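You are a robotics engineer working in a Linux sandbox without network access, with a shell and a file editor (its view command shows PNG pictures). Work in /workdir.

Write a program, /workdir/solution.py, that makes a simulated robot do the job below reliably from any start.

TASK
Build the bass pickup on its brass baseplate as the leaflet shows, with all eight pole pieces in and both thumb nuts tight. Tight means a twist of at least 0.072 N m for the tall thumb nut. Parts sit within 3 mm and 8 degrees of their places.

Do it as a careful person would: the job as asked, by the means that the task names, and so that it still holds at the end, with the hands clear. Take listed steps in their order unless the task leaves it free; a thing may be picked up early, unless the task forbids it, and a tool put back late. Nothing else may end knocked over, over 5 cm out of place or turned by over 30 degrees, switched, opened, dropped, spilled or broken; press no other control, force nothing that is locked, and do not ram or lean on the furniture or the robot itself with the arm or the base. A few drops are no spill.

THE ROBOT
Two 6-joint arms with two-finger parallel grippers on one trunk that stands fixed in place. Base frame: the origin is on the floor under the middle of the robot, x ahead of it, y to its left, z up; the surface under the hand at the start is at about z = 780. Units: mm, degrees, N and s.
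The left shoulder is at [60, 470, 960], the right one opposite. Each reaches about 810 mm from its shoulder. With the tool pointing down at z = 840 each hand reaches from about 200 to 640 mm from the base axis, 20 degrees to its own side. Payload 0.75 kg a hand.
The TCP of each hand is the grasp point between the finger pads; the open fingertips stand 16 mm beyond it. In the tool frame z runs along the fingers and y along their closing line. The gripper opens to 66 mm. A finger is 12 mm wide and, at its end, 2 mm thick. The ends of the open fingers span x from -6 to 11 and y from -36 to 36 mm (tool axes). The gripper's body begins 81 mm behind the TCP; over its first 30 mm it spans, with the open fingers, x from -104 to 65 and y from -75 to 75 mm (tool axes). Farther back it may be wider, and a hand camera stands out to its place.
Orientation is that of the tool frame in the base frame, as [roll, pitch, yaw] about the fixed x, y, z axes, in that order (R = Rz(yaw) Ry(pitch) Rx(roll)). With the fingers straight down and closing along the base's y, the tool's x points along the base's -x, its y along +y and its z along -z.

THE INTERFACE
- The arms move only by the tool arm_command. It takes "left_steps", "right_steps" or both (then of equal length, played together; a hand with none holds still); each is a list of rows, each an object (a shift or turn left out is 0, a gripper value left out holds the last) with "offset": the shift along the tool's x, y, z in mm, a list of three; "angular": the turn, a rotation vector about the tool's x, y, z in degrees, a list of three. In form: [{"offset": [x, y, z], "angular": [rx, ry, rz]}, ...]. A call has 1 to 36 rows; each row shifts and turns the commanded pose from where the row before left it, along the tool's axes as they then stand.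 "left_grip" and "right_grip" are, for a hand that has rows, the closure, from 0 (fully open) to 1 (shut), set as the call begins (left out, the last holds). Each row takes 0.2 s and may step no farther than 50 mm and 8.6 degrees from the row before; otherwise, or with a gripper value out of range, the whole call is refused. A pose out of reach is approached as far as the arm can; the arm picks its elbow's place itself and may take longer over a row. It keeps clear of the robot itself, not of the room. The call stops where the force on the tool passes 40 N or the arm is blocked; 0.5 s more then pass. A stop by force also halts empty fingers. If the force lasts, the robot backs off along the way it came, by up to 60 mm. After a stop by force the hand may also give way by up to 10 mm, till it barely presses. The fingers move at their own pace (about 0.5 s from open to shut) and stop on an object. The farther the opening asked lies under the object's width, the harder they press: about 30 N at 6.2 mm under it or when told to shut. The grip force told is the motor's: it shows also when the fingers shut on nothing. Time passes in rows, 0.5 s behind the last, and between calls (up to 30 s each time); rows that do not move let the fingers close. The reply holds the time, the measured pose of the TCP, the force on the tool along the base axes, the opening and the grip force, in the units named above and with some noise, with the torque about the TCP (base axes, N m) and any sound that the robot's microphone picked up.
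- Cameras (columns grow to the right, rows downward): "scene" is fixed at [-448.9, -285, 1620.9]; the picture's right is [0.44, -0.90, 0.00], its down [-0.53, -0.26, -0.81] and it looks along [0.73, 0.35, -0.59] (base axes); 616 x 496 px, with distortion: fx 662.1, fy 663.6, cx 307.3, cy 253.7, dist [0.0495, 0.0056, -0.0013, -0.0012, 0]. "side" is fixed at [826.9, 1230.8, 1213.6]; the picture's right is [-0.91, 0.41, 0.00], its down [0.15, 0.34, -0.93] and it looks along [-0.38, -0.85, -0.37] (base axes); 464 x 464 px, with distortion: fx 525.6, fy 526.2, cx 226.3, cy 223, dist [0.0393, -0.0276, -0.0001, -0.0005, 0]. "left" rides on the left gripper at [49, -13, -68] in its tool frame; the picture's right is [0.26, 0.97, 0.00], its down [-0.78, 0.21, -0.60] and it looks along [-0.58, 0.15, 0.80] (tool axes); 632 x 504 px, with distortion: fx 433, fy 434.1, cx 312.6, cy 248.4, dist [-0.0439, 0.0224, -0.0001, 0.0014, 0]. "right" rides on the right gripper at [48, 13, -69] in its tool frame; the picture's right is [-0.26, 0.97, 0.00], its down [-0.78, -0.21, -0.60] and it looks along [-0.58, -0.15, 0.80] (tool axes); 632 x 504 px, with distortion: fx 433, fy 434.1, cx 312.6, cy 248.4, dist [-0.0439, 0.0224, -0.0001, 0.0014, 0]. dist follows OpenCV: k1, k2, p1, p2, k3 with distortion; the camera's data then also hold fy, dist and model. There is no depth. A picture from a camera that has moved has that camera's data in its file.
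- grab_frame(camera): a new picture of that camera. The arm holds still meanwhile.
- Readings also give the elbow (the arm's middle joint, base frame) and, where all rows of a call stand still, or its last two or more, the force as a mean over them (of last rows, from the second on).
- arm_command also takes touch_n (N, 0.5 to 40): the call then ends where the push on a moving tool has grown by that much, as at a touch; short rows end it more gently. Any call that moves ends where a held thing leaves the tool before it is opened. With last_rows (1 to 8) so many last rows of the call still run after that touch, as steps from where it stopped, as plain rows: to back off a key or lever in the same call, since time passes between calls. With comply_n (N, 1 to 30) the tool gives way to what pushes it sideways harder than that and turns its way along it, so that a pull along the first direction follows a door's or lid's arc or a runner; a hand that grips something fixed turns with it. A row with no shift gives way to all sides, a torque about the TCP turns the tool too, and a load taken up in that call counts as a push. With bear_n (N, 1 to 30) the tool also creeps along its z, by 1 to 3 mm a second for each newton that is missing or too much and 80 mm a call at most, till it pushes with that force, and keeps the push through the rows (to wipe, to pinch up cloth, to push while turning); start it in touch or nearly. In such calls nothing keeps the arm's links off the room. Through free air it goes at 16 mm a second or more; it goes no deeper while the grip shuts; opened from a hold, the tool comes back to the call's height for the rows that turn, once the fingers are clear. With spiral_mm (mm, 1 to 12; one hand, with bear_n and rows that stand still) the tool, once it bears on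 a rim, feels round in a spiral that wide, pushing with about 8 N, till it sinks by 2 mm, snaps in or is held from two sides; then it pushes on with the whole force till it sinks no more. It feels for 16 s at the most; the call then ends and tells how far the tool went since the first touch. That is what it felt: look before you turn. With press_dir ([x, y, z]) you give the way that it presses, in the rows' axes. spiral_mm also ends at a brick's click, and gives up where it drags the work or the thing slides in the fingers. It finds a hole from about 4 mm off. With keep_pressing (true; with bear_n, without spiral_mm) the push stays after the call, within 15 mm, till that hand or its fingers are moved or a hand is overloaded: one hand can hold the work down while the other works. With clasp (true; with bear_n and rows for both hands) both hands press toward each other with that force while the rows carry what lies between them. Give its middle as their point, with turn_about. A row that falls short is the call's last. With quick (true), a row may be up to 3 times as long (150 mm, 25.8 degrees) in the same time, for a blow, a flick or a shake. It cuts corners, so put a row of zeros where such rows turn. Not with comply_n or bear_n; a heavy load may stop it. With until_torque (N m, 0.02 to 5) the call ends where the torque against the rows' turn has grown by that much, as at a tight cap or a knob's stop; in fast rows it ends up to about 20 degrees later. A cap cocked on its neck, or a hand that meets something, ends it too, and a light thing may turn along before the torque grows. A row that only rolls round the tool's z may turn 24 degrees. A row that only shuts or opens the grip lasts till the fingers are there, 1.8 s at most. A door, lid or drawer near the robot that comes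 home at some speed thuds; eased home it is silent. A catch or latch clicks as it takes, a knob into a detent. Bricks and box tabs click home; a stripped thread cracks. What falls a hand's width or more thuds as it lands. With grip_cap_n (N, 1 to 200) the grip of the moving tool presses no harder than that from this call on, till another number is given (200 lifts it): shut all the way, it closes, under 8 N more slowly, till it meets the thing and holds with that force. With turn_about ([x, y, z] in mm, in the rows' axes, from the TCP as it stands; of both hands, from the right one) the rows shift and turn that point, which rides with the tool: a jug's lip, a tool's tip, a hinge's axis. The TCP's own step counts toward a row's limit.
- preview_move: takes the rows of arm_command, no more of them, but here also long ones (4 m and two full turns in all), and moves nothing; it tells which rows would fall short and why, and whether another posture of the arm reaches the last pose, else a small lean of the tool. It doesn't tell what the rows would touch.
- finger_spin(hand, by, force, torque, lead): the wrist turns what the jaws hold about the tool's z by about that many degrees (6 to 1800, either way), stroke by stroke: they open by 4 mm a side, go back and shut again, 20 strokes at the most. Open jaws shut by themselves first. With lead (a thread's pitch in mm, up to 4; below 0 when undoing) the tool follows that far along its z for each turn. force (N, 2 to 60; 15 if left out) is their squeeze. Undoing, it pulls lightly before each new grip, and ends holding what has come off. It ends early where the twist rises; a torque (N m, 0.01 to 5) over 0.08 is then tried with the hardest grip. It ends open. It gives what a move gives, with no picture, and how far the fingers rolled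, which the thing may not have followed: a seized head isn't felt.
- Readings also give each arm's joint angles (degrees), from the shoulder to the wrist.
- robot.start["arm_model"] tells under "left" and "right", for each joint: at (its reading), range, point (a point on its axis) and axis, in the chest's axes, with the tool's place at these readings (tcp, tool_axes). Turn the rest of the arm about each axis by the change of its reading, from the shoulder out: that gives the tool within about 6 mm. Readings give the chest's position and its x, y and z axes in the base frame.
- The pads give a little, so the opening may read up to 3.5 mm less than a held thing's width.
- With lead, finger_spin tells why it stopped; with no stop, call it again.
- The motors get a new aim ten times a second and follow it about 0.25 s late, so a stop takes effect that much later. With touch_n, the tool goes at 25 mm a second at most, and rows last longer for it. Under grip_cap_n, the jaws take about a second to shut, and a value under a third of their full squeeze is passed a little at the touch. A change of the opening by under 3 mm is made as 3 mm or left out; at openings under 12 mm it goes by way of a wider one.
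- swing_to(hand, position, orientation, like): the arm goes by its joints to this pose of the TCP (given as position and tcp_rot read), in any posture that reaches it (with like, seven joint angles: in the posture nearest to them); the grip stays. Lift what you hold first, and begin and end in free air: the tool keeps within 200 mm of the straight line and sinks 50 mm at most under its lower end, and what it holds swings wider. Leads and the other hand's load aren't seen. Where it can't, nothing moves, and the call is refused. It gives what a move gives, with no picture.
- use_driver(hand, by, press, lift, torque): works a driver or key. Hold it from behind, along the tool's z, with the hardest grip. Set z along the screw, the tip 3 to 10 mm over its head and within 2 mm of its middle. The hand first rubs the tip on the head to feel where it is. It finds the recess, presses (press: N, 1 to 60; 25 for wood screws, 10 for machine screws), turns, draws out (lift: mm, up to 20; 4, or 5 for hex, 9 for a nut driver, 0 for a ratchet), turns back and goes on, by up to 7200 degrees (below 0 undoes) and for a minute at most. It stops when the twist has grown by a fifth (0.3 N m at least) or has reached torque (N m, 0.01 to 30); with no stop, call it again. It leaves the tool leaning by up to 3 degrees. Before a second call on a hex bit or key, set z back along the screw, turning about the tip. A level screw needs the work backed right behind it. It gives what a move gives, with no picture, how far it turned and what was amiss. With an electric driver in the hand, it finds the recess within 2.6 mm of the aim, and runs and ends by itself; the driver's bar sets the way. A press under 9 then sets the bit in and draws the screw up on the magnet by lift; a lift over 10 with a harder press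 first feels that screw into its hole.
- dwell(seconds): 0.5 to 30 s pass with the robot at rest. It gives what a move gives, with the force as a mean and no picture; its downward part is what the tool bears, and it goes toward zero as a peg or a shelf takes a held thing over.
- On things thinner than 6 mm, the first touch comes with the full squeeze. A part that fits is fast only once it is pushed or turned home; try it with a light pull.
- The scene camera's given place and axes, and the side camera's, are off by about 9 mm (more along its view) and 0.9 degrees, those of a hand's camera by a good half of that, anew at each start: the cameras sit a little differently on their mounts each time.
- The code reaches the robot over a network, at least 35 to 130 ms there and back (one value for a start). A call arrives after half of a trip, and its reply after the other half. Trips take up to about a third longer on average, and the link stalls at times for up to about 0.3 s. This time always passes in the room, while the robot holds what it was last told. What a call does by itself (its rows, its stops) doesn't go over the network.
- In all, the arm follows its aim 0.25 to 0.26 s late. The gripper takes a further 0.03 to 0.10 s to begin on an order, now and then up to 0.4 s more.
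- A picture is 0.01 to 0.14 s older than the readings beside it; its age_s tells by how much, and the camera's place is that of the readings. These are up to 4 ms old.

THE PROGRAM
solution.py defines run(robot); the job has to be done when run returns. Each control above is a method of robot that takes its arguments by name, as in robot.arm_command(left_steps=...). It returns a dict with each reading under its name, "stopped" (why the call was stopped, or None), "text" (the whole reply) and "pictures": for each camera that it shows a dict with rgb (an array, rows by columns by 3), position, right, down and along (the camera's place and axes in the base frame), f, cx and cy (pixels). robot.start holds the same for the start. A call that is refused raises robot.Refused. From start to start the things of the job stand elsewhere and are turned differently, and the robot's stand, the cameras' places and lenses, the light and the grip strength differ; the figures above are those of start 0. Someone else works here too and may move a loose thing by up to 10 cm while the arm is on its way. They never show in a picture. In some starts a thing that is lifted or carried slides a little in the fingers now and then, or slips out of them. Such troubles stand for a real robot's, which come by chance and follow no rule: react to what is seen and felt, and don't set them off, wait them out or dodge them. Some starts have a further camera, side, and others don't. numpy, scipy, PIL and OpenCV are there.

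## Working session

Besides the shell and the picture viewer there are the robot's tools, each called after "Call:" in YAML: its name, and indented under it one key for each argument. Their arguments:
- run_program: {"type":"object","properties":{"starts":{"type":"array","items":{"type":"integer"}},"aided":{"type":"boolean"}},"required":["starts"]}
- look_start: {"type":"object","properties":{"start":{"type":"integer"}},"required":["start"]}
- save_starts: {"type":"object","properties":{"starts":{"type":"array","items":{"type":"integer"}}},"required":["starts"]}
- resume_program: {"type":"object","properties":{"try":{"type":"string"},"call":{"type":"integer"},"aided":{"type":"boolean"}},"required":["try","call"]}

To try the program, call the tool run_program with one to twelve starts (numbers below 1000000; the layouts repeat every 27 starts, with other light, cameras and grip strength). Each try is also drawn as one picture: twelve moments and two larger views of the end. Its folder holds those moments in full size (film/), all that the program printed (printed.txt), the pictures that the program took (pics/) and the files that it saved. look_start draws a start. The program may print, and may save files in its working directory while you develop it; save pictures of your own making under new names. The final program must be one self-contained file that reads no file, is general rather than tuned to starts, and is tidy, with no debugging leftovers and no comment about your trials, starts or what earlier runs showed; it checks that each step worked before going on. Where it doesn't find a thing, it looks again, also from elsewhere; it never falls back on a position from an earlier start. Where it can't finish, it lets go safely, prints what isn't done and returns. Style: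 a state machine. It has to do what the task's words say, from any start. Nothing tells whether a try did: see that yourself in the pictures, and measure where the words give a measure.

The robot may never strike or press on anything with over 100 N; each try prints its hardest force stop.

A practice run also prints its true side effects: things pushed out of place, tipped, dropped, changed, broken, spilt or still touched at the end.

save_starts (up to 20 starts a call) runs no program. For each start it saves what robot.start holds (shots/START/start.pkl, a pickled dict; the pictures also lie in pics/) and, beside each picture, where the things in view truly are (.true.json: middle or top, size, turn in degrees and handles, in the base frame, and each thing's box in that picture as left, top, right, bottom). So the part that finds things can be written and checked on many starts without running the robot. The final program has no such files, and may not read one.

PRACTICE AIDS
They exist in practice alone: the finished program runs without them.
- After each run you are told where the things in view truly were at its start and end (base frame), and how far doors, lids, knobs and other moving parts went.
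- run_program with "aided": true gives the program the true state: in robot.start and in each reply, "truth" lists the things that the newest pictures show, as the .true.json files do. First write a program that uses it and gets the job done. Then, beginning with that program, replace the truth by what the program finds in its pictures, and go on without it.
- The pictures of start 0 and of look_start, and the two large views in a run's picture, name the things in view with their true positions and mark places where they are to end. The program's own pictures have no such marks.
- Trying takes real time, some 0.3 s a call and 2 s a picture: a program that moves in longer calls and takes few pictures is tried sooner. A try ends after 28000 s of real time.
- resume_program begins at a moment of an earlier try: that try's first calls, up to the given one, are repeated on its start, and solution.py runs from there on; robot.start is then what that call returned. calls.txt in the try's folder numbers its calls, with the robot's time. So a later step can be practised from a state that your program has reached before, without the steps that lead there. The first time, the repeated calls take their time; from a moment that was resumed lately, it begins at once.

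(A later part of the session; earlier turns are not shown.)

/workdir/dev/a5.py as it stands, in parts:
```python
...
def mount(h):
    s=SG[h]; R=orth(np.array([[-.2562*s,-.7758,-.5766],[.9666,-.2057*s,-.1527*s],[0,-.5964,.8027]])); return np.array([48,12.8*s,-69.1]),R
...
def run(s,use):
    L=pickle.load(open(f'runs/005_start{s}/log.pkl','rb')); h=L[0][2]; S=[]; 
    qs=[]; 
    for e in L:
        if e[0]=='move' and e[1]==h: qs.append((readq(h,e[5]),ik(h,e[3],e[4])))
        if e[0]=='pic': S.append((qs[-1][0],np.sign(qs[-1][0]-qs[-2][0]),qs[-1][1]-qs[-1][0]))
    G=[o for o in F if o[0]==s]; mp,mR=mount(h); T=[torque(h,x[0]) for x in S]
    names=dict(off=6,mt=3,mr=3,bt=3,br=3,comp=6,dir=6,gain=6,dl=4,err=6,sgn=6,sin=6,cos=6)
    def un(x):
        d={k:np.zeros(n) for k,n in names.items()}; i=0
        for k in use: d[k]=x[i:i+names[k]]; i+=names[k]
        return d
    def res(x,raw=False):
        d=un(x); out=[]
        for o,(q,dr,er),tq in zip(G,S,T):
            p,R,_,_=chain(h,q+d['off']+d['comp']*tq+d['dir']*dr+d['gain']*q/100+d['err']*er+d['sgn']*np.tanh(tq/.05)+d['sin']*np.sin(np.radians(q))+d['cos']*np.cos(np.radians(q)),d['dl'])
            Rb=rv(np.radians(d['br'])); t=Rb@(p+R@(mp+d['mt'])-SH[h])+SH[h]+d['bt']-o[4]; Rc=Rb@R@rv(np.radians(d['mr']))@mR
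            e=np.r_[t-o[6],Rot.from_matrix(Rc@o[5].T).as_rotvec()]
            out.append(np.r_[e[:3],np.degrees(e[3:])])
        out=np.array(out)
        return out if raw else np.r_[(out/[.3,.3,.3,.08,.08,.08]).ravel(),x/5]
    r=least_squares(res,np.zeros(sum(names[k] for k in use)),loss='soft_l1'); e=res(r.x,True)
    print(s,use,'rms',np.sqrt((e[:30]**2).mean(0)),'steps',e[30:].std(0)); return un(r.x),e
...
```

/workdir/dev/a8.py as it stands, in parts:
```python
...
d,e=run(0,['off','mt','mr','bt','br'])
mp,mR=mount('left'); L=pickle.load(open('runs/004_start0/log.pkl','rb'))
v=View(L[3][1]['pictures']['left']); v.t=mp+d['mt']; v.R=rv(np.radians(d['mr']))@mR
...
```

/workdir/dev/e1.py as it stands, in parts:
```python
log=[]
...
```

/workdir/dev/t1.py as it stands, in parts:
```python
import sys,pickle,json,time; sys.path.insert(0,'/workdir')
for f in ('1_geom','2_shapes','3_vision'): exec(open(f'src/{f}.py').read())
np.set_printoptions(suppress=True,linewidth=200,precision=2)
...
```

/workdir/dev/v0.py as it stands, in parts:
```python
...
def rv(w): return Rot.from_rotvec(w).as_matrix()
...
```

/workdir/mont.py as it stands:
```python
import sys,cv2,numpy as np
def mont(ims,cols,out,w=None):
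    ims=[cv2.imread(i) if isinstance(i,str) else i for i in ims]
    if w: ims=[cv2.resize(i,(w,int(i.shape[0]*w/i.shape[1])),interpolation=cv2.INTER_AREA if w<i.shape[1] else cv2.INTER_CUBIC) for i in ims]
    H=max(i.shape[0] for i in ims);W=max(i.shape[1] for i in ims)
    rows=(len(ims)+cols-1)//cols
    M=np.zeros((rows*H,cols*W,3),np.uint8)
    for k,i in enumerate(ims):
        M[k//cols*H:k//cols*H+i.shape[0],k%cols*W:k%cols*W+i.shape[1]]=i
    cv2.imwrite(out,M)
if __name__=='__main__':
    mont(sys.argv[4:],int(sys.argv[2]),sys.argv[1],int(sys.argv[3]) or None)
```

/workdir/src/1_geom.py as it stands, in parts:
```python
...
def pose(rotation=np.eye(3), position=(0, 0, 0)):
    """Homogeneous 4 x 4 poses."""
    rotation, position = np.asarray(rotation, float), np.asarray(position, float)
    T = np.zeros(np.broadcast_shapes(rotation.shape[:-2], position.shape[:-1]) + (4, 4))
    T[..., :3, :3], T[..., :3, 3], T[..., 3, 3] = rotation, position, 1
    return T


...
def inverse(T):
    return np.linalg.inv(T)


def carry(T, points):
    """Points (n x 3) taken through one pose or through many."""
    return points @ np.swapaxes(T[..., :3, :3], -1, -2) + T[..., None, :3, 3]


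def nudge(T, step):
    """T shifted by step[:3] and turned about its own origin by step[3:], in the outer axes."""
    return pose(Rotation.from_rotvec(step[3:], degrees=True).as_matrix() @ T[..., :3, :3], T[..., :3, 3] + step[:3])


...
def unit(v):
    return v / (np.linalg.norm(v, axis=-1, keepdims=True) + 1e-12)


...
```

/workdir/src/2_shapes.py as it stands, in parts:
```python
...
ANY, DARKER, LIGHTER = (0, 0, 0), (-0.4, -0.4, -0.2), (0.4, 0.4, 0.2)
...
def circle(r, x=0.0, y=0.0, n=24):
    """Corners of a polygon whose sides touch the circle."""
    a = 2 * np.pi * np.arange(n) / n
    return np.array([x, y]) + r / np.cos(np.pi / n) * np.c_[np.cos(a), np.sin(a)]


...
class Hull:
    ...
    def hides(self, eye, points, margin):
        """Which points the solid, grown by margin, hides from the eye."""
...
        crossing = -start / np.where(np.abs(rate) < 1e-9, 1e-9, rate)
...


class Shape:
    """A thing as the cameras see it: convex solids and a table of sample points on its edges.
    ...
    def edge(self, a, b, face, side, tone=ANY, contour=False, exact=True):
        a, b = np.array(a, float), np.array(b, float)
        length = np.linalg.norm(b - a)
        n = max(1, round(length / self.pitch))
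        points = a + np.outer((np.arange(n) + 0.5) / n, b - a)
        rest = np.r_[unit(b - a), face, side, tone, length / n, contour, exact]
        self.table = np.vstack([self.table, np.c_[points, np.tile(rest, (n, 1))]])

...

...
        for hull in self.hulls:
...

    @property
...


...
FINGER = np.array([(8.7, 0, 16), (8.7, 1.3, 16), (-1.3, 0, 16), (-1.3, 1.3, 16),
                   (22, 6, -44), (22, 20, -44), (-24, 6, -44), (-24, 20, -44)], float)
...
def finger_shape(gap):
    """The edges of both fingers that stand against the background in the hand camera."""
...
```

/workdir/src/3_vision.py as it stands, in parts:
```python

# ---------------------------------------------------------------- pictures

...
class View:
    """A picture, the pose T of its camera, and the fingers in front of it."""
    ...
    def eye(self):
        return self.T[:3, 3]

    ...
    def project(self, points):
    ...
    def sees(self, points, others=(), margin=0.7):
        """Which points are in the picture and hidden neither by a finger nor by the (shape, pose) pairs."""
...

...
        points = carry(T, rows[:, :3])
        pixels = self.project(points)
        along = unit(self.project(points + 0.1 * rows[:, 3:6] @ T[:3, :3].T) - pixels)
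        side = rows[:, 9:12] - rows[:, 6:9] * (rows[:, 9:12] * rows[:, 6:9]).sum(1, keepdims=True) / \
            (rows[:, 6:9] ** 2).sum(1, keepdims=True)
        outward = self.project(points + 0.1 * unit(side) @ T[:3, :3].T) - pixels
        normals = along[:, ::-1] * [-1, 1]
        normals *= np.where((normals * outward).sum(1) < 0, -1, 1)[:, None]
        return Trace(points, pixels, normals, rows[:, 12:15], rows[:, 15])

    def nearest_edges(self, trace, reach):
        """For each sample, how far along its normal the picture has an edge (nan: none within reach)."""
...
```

View /workdir/shots/3/pics/000_scene.png

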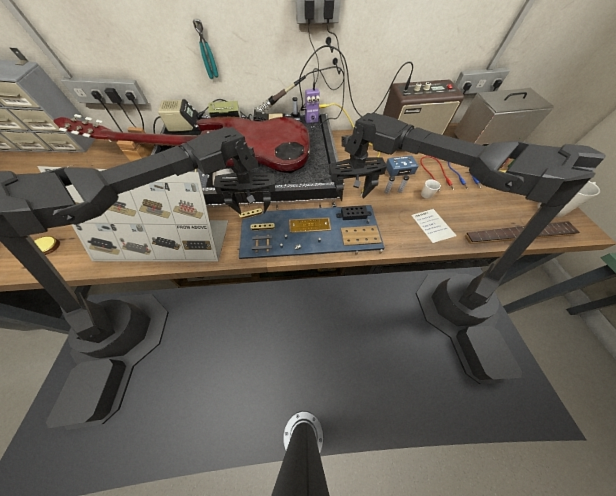

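```bash
cd /workdir; python3 - <<'E'
import re
s=open('src/2_shapes.py').read()
s=s.replace('''        start = self.planes[:, :3] @ eye + self.planes[:, 3] - margin
        rate = (points - eye) @ self.planes[:, :3].T
        crossing = -start / np.where(np.abs(rate) < 1e-9, 1e-9, rate)
        enter = np.where(rate < 0, crossing, 0).max(1)
        leave = np.where(rate >= 0, crossing, 1).min(1)
        return enter < np.minimum(leave, 1)''','''        start = eye[..., None, :] @ self.planes[:, :3].T + self.planes[:, 3] - margin
        rate = (points - eye[..., None, :]) @ self.planes[:, :3].T
        crossing = -start / np.where(np.abs(rate) < 1e-9, 1e-9, rate)
        enter = np.where(rate <= -1e-9, crossing, 0).max(-1, initial=0)
        leave = np.where(rate > -1e-9, crossing, 1).min(-1, initial=1)
        return enter < leave''')
s=s.replace('''    def showing(self, eye):
        """The rows of the table that an eye at this place in the shape's frame sees."""
        t = self.table
        sight = eye - t[:, :3]
        first, second = (sight * t[:, 6:9]).sum(1) > 0, (sight * t[:, 9:12]).sum(1) > 0
        t = t[np.where(t[:, 16] > 0, first != second, first | second)]
        for hull in self.hulls:
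            t = t[~hull.hides(eye, t[:, :3], -0.25)]
        return t
''','''    def showing(self, rows, eye):
        """Which of these rows of the table an eye (or each of many) in the shape's frame sees."""
        sight = eye[..., None, :] - rows[:, :3]
        first, second = (sight * rows[:, 6:9]).sum(-1) > 0, (sight * rows[:, 9:12]).sum(-1) > 0
        shown = np.where(rows[:, 16] > 0, first != second, first | second)
        for hull in self.hulls:
            shown &= ~hull.hides(eye, rows[:, :3], -0.25)
        return shown

    @property
    def corners(self):
        return np.vstack([hull.corners for hull in self.hulls])
''')
open('src/2_shapes.py','w').write(s)
s=open('src/3_vision.py').read()
s=s.replace('''    def trace(self, shape, T, others=(), exact=True, margin=0.7, clip=True):
        rows = shape.showing(carry(inverse(T), self.eye[None])[0])
        if exact:
            rows = rows[rows[:, 17] > 0]
        points = carry(T, rows[:, :3])
        if clip:
            seen = self.sees(points, others, margin)
            rows, points = rows[seen], points[seen]
''','''    def trace(self, shape, T, others=(), exact=True, margin=0.7):
        rows = shape.table[shape.table[:, 17] >= exact]
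        rows = rows[self.sees(carry(T, rows[:, :3]), others, margin)]
        rows = rows[shape.showing(rows, carry(inverse(T), self.eye[None])[0])]
        points = carry(T, rows[:, :3])
''')
open('src/3_vision.py','w').write(s)
E
cat > dev/a11.py <<'E'
# finger geometry from silhouettes, with mounts from the kinematic calibration
import sys; sys.path.insert(0,'dev')
import a5, pickle
from scipy.optimize import least_squares
import os
if not os.path.exists('dev/mounts.pkl'):
    M={}
    for s in (0,3,9,10):
        d,e=a5.run(s,['off','mt','mr','bt','br']); h='left' if s in(0,10) else 'right'; mp,mR=a5.mount(h); M[s]=(mp+d['mt'],a5.rv(a5.np.radians(d['mr']))@mR)
    pickle.dump(M,open('dev/mounts.pkl','wb'))
M=pickle.load(open('dev/mounts.pkl','rb'))
for f in ('1_geom','2_shapes','3_vision'): exec(open(f'src/{f}.py').read())
from mont import mont
V=[]
for s in M:
    P=[e for e in pickle.load(open(f'runs/005_start{s}/log.pkl','rb')) if e[0]=='pic']
    p=dict(P[0][3]); p['rgb']=np.percentile([e[3]['rgb'] for e in P[:30:2]],70,axis=0).astype(np.uint8); v=View(p); v.T=pose(M[s][1],M[s][0]); v.gap=66; v.s=s; V.append(v)
L=pickle.load(open('runs/004_start0/log.pkl','rb'))
for k,g in((4,0),(5,20.1)):
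    v=View(L[k][1]['pictures']['left']); v.T=V[0].T; v.gap=g; v.s=0; V.append(v)
def fing(x):
    return np.array([(x[0],0,16),(x[0],x[2],16),(x[1],0,16),(x[1],x[2],16),(22,6,-44),(x[3],x[4],-44),(x[5],x[6],-44),(-24,20,-44)],float)
x=np.r_[8.7,-1.3,1.3,22,20,-24,6,np.zeros(24)]
def tr(v,x):
    global FINGER; FINGER=fing(x); k=list(M).index(v.s); sh=finger_shape(v.gap); T=nudge(np.eye(4),x[7+6*k:13+6*k])
    return carry(T,sh.table[:,:3]),sh,T
for reach in (14,8,4,2):
    O=[]
    for v in V:
        P,sh,T=tr(v,x); ok=v.sees(P)&((v.gap>10)|(sh.table[:,3]>0.05)&(sh.table[:,2]>-5)); sh.table=sh.table[ok]; t=v.trace(sh,T); m=v.nearest_edges(t,reach); O.append((ok,t.pixels+t.normals*m[:,None],t.normals,len(P)))
    def res(x):
        r=[]
        for v,(ok,u,n,N) in zip(V,O):
            P=tr(v,x)[0]; P=np.resize(P,(N,3))[ok]; r.append(np.nan_to_num(((v.project(P)-u)*n).sum(1)))
        return np.r_[np.concatenate(r),x[7:]/np.tile([.5,.5,1.5,.15,.15,.5],4)]
    def fixed(gap):
        s=Shape(1.0)
        for side in(-1,1):
            c=(FINGER+[0,gap/2,0])*[1,side,1]
            for a,b,out,n in((c[0],c[2],Z,8),(c[1],(c[1]+c[5])/2,X+side*Y,30),(c[2],(c[2]+c[6])/2,-X-side*Y,30)):
                s.pitch=(np.linalg.norm(b-a)-2)/n; s.edge(a+unit(b-a),b-unit(b-a),X-Z,X-Z+1e-3*out,LIGHTER)
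        return s
    if reach==14: finger_shape=fixed; continue
    r=least_squares(res,x,loss='cauchy',f_scale=reach/4,diff_step=None); x=r.x; print(reach,x[:7].round(2),np.median(np.abs(r.fun)).round(2)); 
print(x[7:].reshape(4,6).round(2))
I=[]
for v in (V[1],V[4],V[5]):
    im=np.ascontiguousarray(v.rgb[...,::-1])
    for u in v.project(tr(v,x)[0]): cv2.circle(im,tuple(u.round().astype(int)),1,(0,0,255),-1)
    I.append(im)
mont(I,3,'v/a.png')
E
python3 dev/a11.py
```

```text
0 ['off', 'mt', 'mr', 'bt', 'br'] rms [0.21 0.27 0.24 0.07 0.06 0.05] steps [0.09 0.17 0.13 0.04 0.02 0.03]
3 ['off', 'mt', 'mr', 'bt', 'br'] rms [1.45 2.89 4.62 0.08 0.8  0.07] steps [0.13 0.17 0.12 0.02 0.02 0.02]
9 ['off', 'mt', 'mr', 'bt', 'br'] rms [0.25 0.34 0.37 0.07 0.09 0.06] steps [0.11 0.09 0.11 0.02 0.02 0.02]
10 ['off', 'mt', 'mr', 'bt', 'br'] rms [0.26 0.27 0.31 0.08 0.07 0.05] steps [0.1  0.12 0.11 0.02 0.03 0.02]
8 [  8.78  -1.61   0.49  21.22  25.08 -21.77   5.23] 0.14
4 [  8.78  -1.62   0.34  20.78  26.66 -21.98   5.32] 0.12
2 [  8.77  -1.61   0.39  21.07  25.64 -22.07   5.37] 0.11
[[-0.07  0.04  0.4  -0.02 -0.02 -0.47]
 [ 0.05  0.   -0.06 -0.04  0.03 -1.76]
 [-0.07  0.02  0.01 -0.01  0.04 -2.55]
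 [ 0.09  0.12  0.75  0.03 -0.07  0.25]]
```

View /workdir/v/a.png

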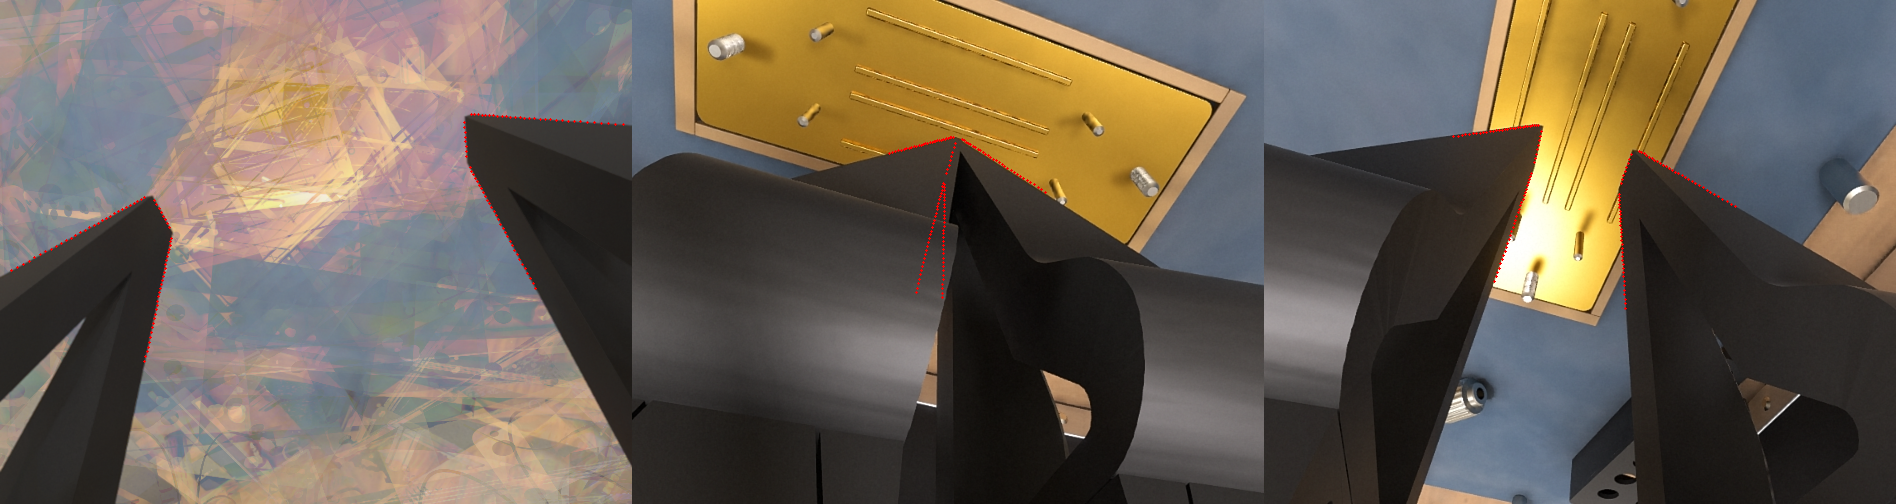

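```bash
cd /workdir; ls; ls src dev; nproc; free -g
```

```text
dev
mont.py
pics
runs
shots
solution.py
src
start0
tab.py
v
dev:
a1.py
a10.py
a11.py
a2.py
a3.py
a4.py
a5.py
a6.py
a7.py
a8.py
a9.py
e1.py
fit0.pkl
fit1.pkl
k0.py
mounts.pkl
t1.py
v0.py

src:
1_geom.py
2_shapes.py
3_vision.py
2
               total        used        free      shared  buff/cache   available
Mem:               3           0           3           0           0           3
Swap:              0           0           0
```

```bash
cd /workdir; cat src/1_geom.py src/2_shapes.py
```

```text
"""Builds the bass pickup: two magnets, two coils, eight pole pieces, the cover, two thumb nuts.

All planning is done in the bench frame: the base frame shifted sideways so that its z axis
goes through the middle of the baseplate. Each arm is calibrated against the work board with
its hand camera, the parts are found by fitting their outlines to the pictures, and a state
machine fetches and fits them one by one, checking each step. Units: mm, degrees, N and s.
"""
import cv2
import numpy as np
from scipy.spatial import ConvexHull
from scipy.spatial.transform import Rotation

# ---------------------------------------------------------------- geometry

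X, Y, Z = np.eye(3)


def turn(axis, degrees):
    """Rotation matrices about a unit axis."""
    a = np.radians(np.asarray(degrees, float))[..., None, None]
    k = np.cross(np.eye(3), axis)
    return np.eye(3) + np.sin(a) * k + (1 - np.cos(a)) * (k @ k)


def pose(rotation=np.eye(3), position=(0, 0, 0)):
    """Homogeneous 4 x 4 poses."""
    rotation, position = np.asarray(rotation, float), np.asarray(position, float)
    T = np.zeros(np.broadcast_shapes(rotation.shape[:-2], position.shape[:-1]) + (4, 4))
    T[..., :3, :3], T[..., :3, 3], T[..., 3, 3] = rotation, position, 1
    return T


def shift(x=0.0, y=0.0, z=0.0):
    return pose(position=(x, y, z))


def inverse(T):
    return np.linalg.inv(T)


def carry(T, points):
    """Points (n x 3) taken through one pose or through many."""
    return points @ np.swapaxes(T[..., :3, :3], -1, -2) + T[..., None, :3, 3]


def nudge(T, step):
    """T shifted by step[:3] and turned about its own origin by step[3:], in the outer axes."""
    return pose(Rotation.from_rotvec(step[3:], degrees=True).as_matrix() @ T[..., :3, :3], T[..., :3, 3] + step[:3])


def difference(A, B):
    """The step that nudges A to B."""
    rotation = B[..., :3, :3] @ np.swapaxes(A[..., :3, :3], -1, -2)
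    return np.concatenate([B[..., :3, 3] - A[..., :3, 3], Rotation.from_matrix(rotation).as_rotvec(degrees=True)], -1)


def unit(v):
    return v / (np.linalg.norm(v, axis=-1, keepdims=True) + 1e-12)


def angle(a, b):
    return np.degrees(np.arccos(np.clip((unit(a) * unit(b)).sum(-1), -1, 1)))


def aligning(a, b):
    """The shortest rotation that takes direction a to direction b."""
    return turn(unit(np.cross(a, b)), angle(a, b))


def spread(T, shifts, turns):
    """Information matrix of a pose from its standard deviations along and about the axes of T."""
    axes = np.kron(np.eye(2), T[:3, :3])
    sigma = np.concatenate([np.broadcast_to(shifts, 3), np.broadcast_to(turns, 3)])
    return axes @ np.diag(1.0 / sigma ** 2) @ axes.T


# ---------------------------------------------------------------- shapes

TABLE_Z, BOARD_Z, PLATE_Z, PIN_TOP_Z = 780.0, 792.0, 795.0, 809.0
BOARD = (-130.0, 90.0, -270.0, 270.0)
FRAME = (-31.95, 31.95, -81.55, 81.55)
BLOCK = (-108.0, -27.0, -262.0, -120.0)
ROWS = (-11.5, 11.5)
HOLES = (-28.5, -9.5, 9.5, 28.5)
PIN_Y, STUD_Y = 39.5, 64.0
MAGNET_H, COIL_H, POLE_H, COVER_H, EAR_H, NUT_H = 7.0, 13.0, 20.0, 23.5, 3.0, 22.0
POLE_R, NUT_R, COLLAR_R, COLLAR_H = 4.75, 9.0, 6.0, 4.0

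# Tones: how the colour changes from the inside of an edge to its outside.
ANY, DARKER, LIGHTER = (0, 0, 0), (-0.4, -0.4, -0.2), (0.4, 0.4, 0.2)
OFF_WOOD, ONTO_WOOD, OFF_BLUE = (-1, 0, 0), (1, 0, 0), (0.7, 0, -0.3)


def rounded(x0, x1, y0, y1, r=0.0):
    """Corners of a rectangle with rounded corners, anticlockwise."""
    if not r:
        return np.array([(x1, y1), (x0, y1), (x0, y0), (x1, y0)], float)
    arcs = np.radians(90 * np.arange(4)[:, None] + np.linspace(0, 90, 6 if r > 4 else 3))
    return (rounded(x0 + r, x1 - r, y0 + r, y1 - r)[:, None] + r * np.stack([np.cos(arcs), np.sin(arcs)], -1)).reshape(-1, 2)


def circle(r, x=0.0, y=0.0, n=24):
    """Corners of a polygon whose sides touch the circle."""
    a = 2 * np.pi * np.arange(n) / n
    return np.array([x, y]) + r / np.cos(np.pi / n) * np.c_[np.cos(a), np.sin(a)]


def at_height(outline, z):
    return np.c_[outline, np.full(len(outline), float(z))]


class Hull:
    """A convex solid."""

    def __init__(self, corners):
        self.corners = np.asarray(corners, float)
        self.planes = np.unique(ConvexHull(self.corners).equations.round(5), axis=0)

    def hides(self, eye, points, margin):
        """Which points the solid, grown by margin, hides from the eye."""
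        start = eye[..., None, :] @ self.planes[:, :3].T + self.planes[:, 3] - margin
        rate = (points - eye[..., None, :]) @ self.planes[:, :3].T
        crossing = -start / np.where(np.abs(rate) < 1e-9, 1e-9, rate)
        enter = np.where(rate <= -1e-9, crossing, 0).max(-1, initial=0)
        leave = np.where(rate > -1e-9, crossing, 1).min(-1, initial=1)
        return enter < leave


class Shape:
    """A thing as the cameras see it: convex solids and a table of sample points on its edges.

    A sample lies between two faces. It shows when either face is turned to the eye or, for a
    contour, when just one is. Samples that are not 'exact' are never used to measure a pose.
    """

    def __init__(self, pitch):
        self.pitch, self.hulls, self.table = pitch, [], np.zeros((0, 18))

    def edge(self, a, b, face, side, tone=ANY, contour=False, exact=True):
        a, b = np.array(a, float), np.array(b, float)
        length = np.linalg.norm(b - a)
        n = max(1, round(length / self.pitch))
        points = a + np.outer((np.arange(n) + 0.5) / n, b - a)
        rest = np.r_[unit(b - a), face, side, tone, length / n, contour, exact]
        self.table = np.vstack([self.table, np.c_[points, np.tile(rest, (n, 1))]])

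    def rim(self, outline, z, up, **style):
        """The edge round a level face, which looks up (1) or down (-1)."""
        corners = at_height(outline, z)
        for a, b in zip(corners, np.roll(corners, -1, 0)):
            self.edge(a, b, up * Z, unit(np.cross(b - a, Z)), **style)

    def hole(self, r, x, y, z, up, tone=DARKER, exact=True):
        corners = at_height(circle(r, x, y, 16 if r > 3 else 8), z)
        for a, b in zip(corners, np.roll(corners, -1, 0)):
            self.edge(a, b, up * Z, up * Z + 1e-3 * unit(np.cross(Z, b - a)), tone, exact=exact)

    def solid(self, outline, z0, z1):
        self.hulls.append(Hull(np.vstack([at_height(outline, z0), at_height(outline, z1)])))

    def walls(self, outline, z0, z1, exact=True):
        """The upright contours of a prism."""
        corners = at_height(outline, 0)
        normals = unit(np.cross(np.roll(corners, -1, 0) - corners, Z))
        for corner, before, after in zip(corners, np.roll(normals, 1, 0), normals):
            self.edge(corner + z0 * Z, corner + z1 * Z, before, after, contour=True, exact=exact)

    def prism(self, outline, z0, z1, exact=True):
        self.solid(outline, z0, z1)
        self.rim(outline, z1, 1, exact=exact)
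        self.rim(outline, z0, -1, exact=exact)
        self.walls(outline, z0, z1, exact)

    def showing(self, rows, eye):
        """Which of these rows of the table an eye (or each of many) in the shape's frame sees."""
        sight = eye[..., None, :] - rows[:, :3]
        first, second = (sight * rows[:, 6:9]).sum(-1) > 0, (sight * rows[:, 9:12]).sum(-1) > 0
        shown = np.where(rows[:, 16] > 0, first != second, first | second)
        for hull in self.hulls:
            shown &= ~hull.hides(eye, rows[:, :3], -0.25)
        return shown

    @property
    def corners(self):
        return np.vstack([hull.corners for hull in self.hulls])


def bench_shape():
    s = Shape(3.0)
    s.solid(rounded(*FRAME), BOARD_Z, PLATE_Z)
    s.rim(rounded(*FRAME), 796, 1, tone=OFF_WOOD)
    s.solid(rounded(*BLOCK), BOARD_Z, 799)
    s.rim(rounded(*BLOCK), 799, 1, tone=OFF_WOOD)
    for x in (-90, -45):
        for y in (-140, -174, -208, -242):
            s.hole(5.1, x, y, 799, 1, OFF_WOOD)
            s.hole(5.1, x, y, BOARD_Z, 1, exact=False)
    for y in (165, 205):
        s.solid(rounded(-115, -40, y - 4, y + 4), BOARD_Z, 798)
        s.rim(rounded(-115, -40, y - 4, y + 4), 798, 1, tone=OFF_WOOD)
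        s.rim(rounded(-115, -40, y - 4, y + 4), BOARD_Z, -1, exact=False)
    s.rim(rounded(*FRAME), BOARD_Z, -1, exact=False)
    s.rim(rounded(*BLOCK), BOARD_Z, -1, exact=False)
    s.rim(rounded(-27.3, 27.3, -75.4, 75.4), 795.5, 1, exact=False)
    for x in (-19.2, -3.9, 3.9, 19.2):
        s.prism(rounded(x - 0.75, x + 0.75, -30, 30), PLATE_Z, PLATE_Z + 2, exact=False)
    for sign in (-1, 1):
        s.prism(circle(2.5, 0, sign * STUD_Y, 8), PLATE_Z, PIN_TOP_Z, exact=False)
        for x in ROWS:
            s.prism(circle(1.5, x, sign * PIN_Y, 6), PLATE_Z, PIN_TOP_Z, exact=False)
    s.pitch = 4.0
    s.solid(rounded(*BOARD), TABLE_Z, BOARD_Z)
    s.rim(rounded(*BOARD), BOARD_Z, 1, tone=OFF_BLUE, contour=True)
    s.rim(rounded(*BOARD), TABLE_Z + 1, -1, tone=OFF_BLUE, contour=True)
    s.rim(rounded(*BOARD), BOARD_Z, 1, exact=False)
    return s


def magnet_shape():
    s = Shape(2.0)
    s.prism(rounded(-37, 37, -6, 6), 0, MAGNET_H)
    return s


def coil_shape():
    s = Shape(2.5)
    flange = rounded(-46, 46, -11, 11, 9)
    s.solid(rounded(-44, 44, -9.5, 9.5, 8), 0, COIL_H)
    for face, inner, up in ((COIL_H, COIL_H - 1.5, 1), (0, 1.5, -1)):
        s.solid(flange, face, inner)
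        s.rim(flange, face, up)
        s.rim(flange, inner, -up, exact=False)
        for x in HOLES:
            s.hole(5.05, x, 0, face, up)
        for x in (-PIN_Y, PIN_Y):
            s.hole(1.8, x, 0, face, up)
    return s


def pole_shape():
    s = Shape(1.5)
    s.prism(circle(POLE_R), 0.7, POLE_H - 0.7)
    s.solid(circle(POLE_R - 0.7, n=12), 0, POLE_H)
    s.rim(circle(POLE_R - 0.7, n=16), POLE_H, 1)
    s.rim(circle(POLE_R - 0.7, n=16), 0, -1)
    return s


def cover_shape():
    s = Shape(3.0)
    s.prism(rounded(-49.7, 49.7, -26, 26, 3), 0, COVER_H)
    s.prism(rounded(-73, 73, -9, 9, 4), 0, EAR_H)
    for x in HOLES:
        for y in ROWS:
            s.hole(5.4, x, y, COVER_H, 1, ANY)
    for x in (-STUD_Y, STUD_Y):
        s.hole(2.7, x, 0, EAR_H, 1, ANY)
    return s


def nut_shape():
    s = Shape(1.8)
    s.prism(circle(NUT_R), COLLAR_H, NUT_H)
    s.prism(circle(COLLAR_R), 0, COLLAR_H)
    s.hole(2.8, 0, 0, NUT_H, 1, ANY)
    s.hole(2.8, 0, 0, 0, -1, ANY)
    return s


BENCH = bench_shape()

# A finger, for one on the tool's +y side with the jaws shut: the four corners of its tip and of
# its root (near and far from the camera, inner and outer), and the block that carries it.
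TIP_X, TIP_Z, FULL_GAP = 3.7, 16.0, 66.0
FINGER = np.array([(8.7, 0, 16), (8.7, 1.3, 16), (-1.3, 0, 16), (-1.3, 1.3, 16),
                   (22, 6, -44), (22, 20, -44), (-24, 6, -44), (-24, 20, -44)], float)
KNUCKLE = np.array([(x, y, z) for x in (-27, 27) for y in (0, 24) for z in (-40, -80)], float)


def finger_hulls(gap):
    return [Hull((corners + [0, gap / 2, 0]) * [1, side, 1]) for corners in (FINGER, KNUCKLE) for side in (-1, 1)]


def finger_shape(gap):
    """The edges of both fingers that stand against the background in the hand camera."""
    s = Shape(1.0)
    for side in (-1, 1):
        c = (FINGER + [0, gap / 2, 0]) * [1, side, 1]
        for a, b, out in ((c[0], c[2], Z), (c[1], (c[1] + c[5]) / 2, X + side * Y), (c[2], (c[2] + c[6]) / 2, -X - side * Y)):
            s.edge(a + unit(b - a), b - unit(b - a), X - Z, X - Z + 1e-3 * out, LIGHTER)
    return s
```

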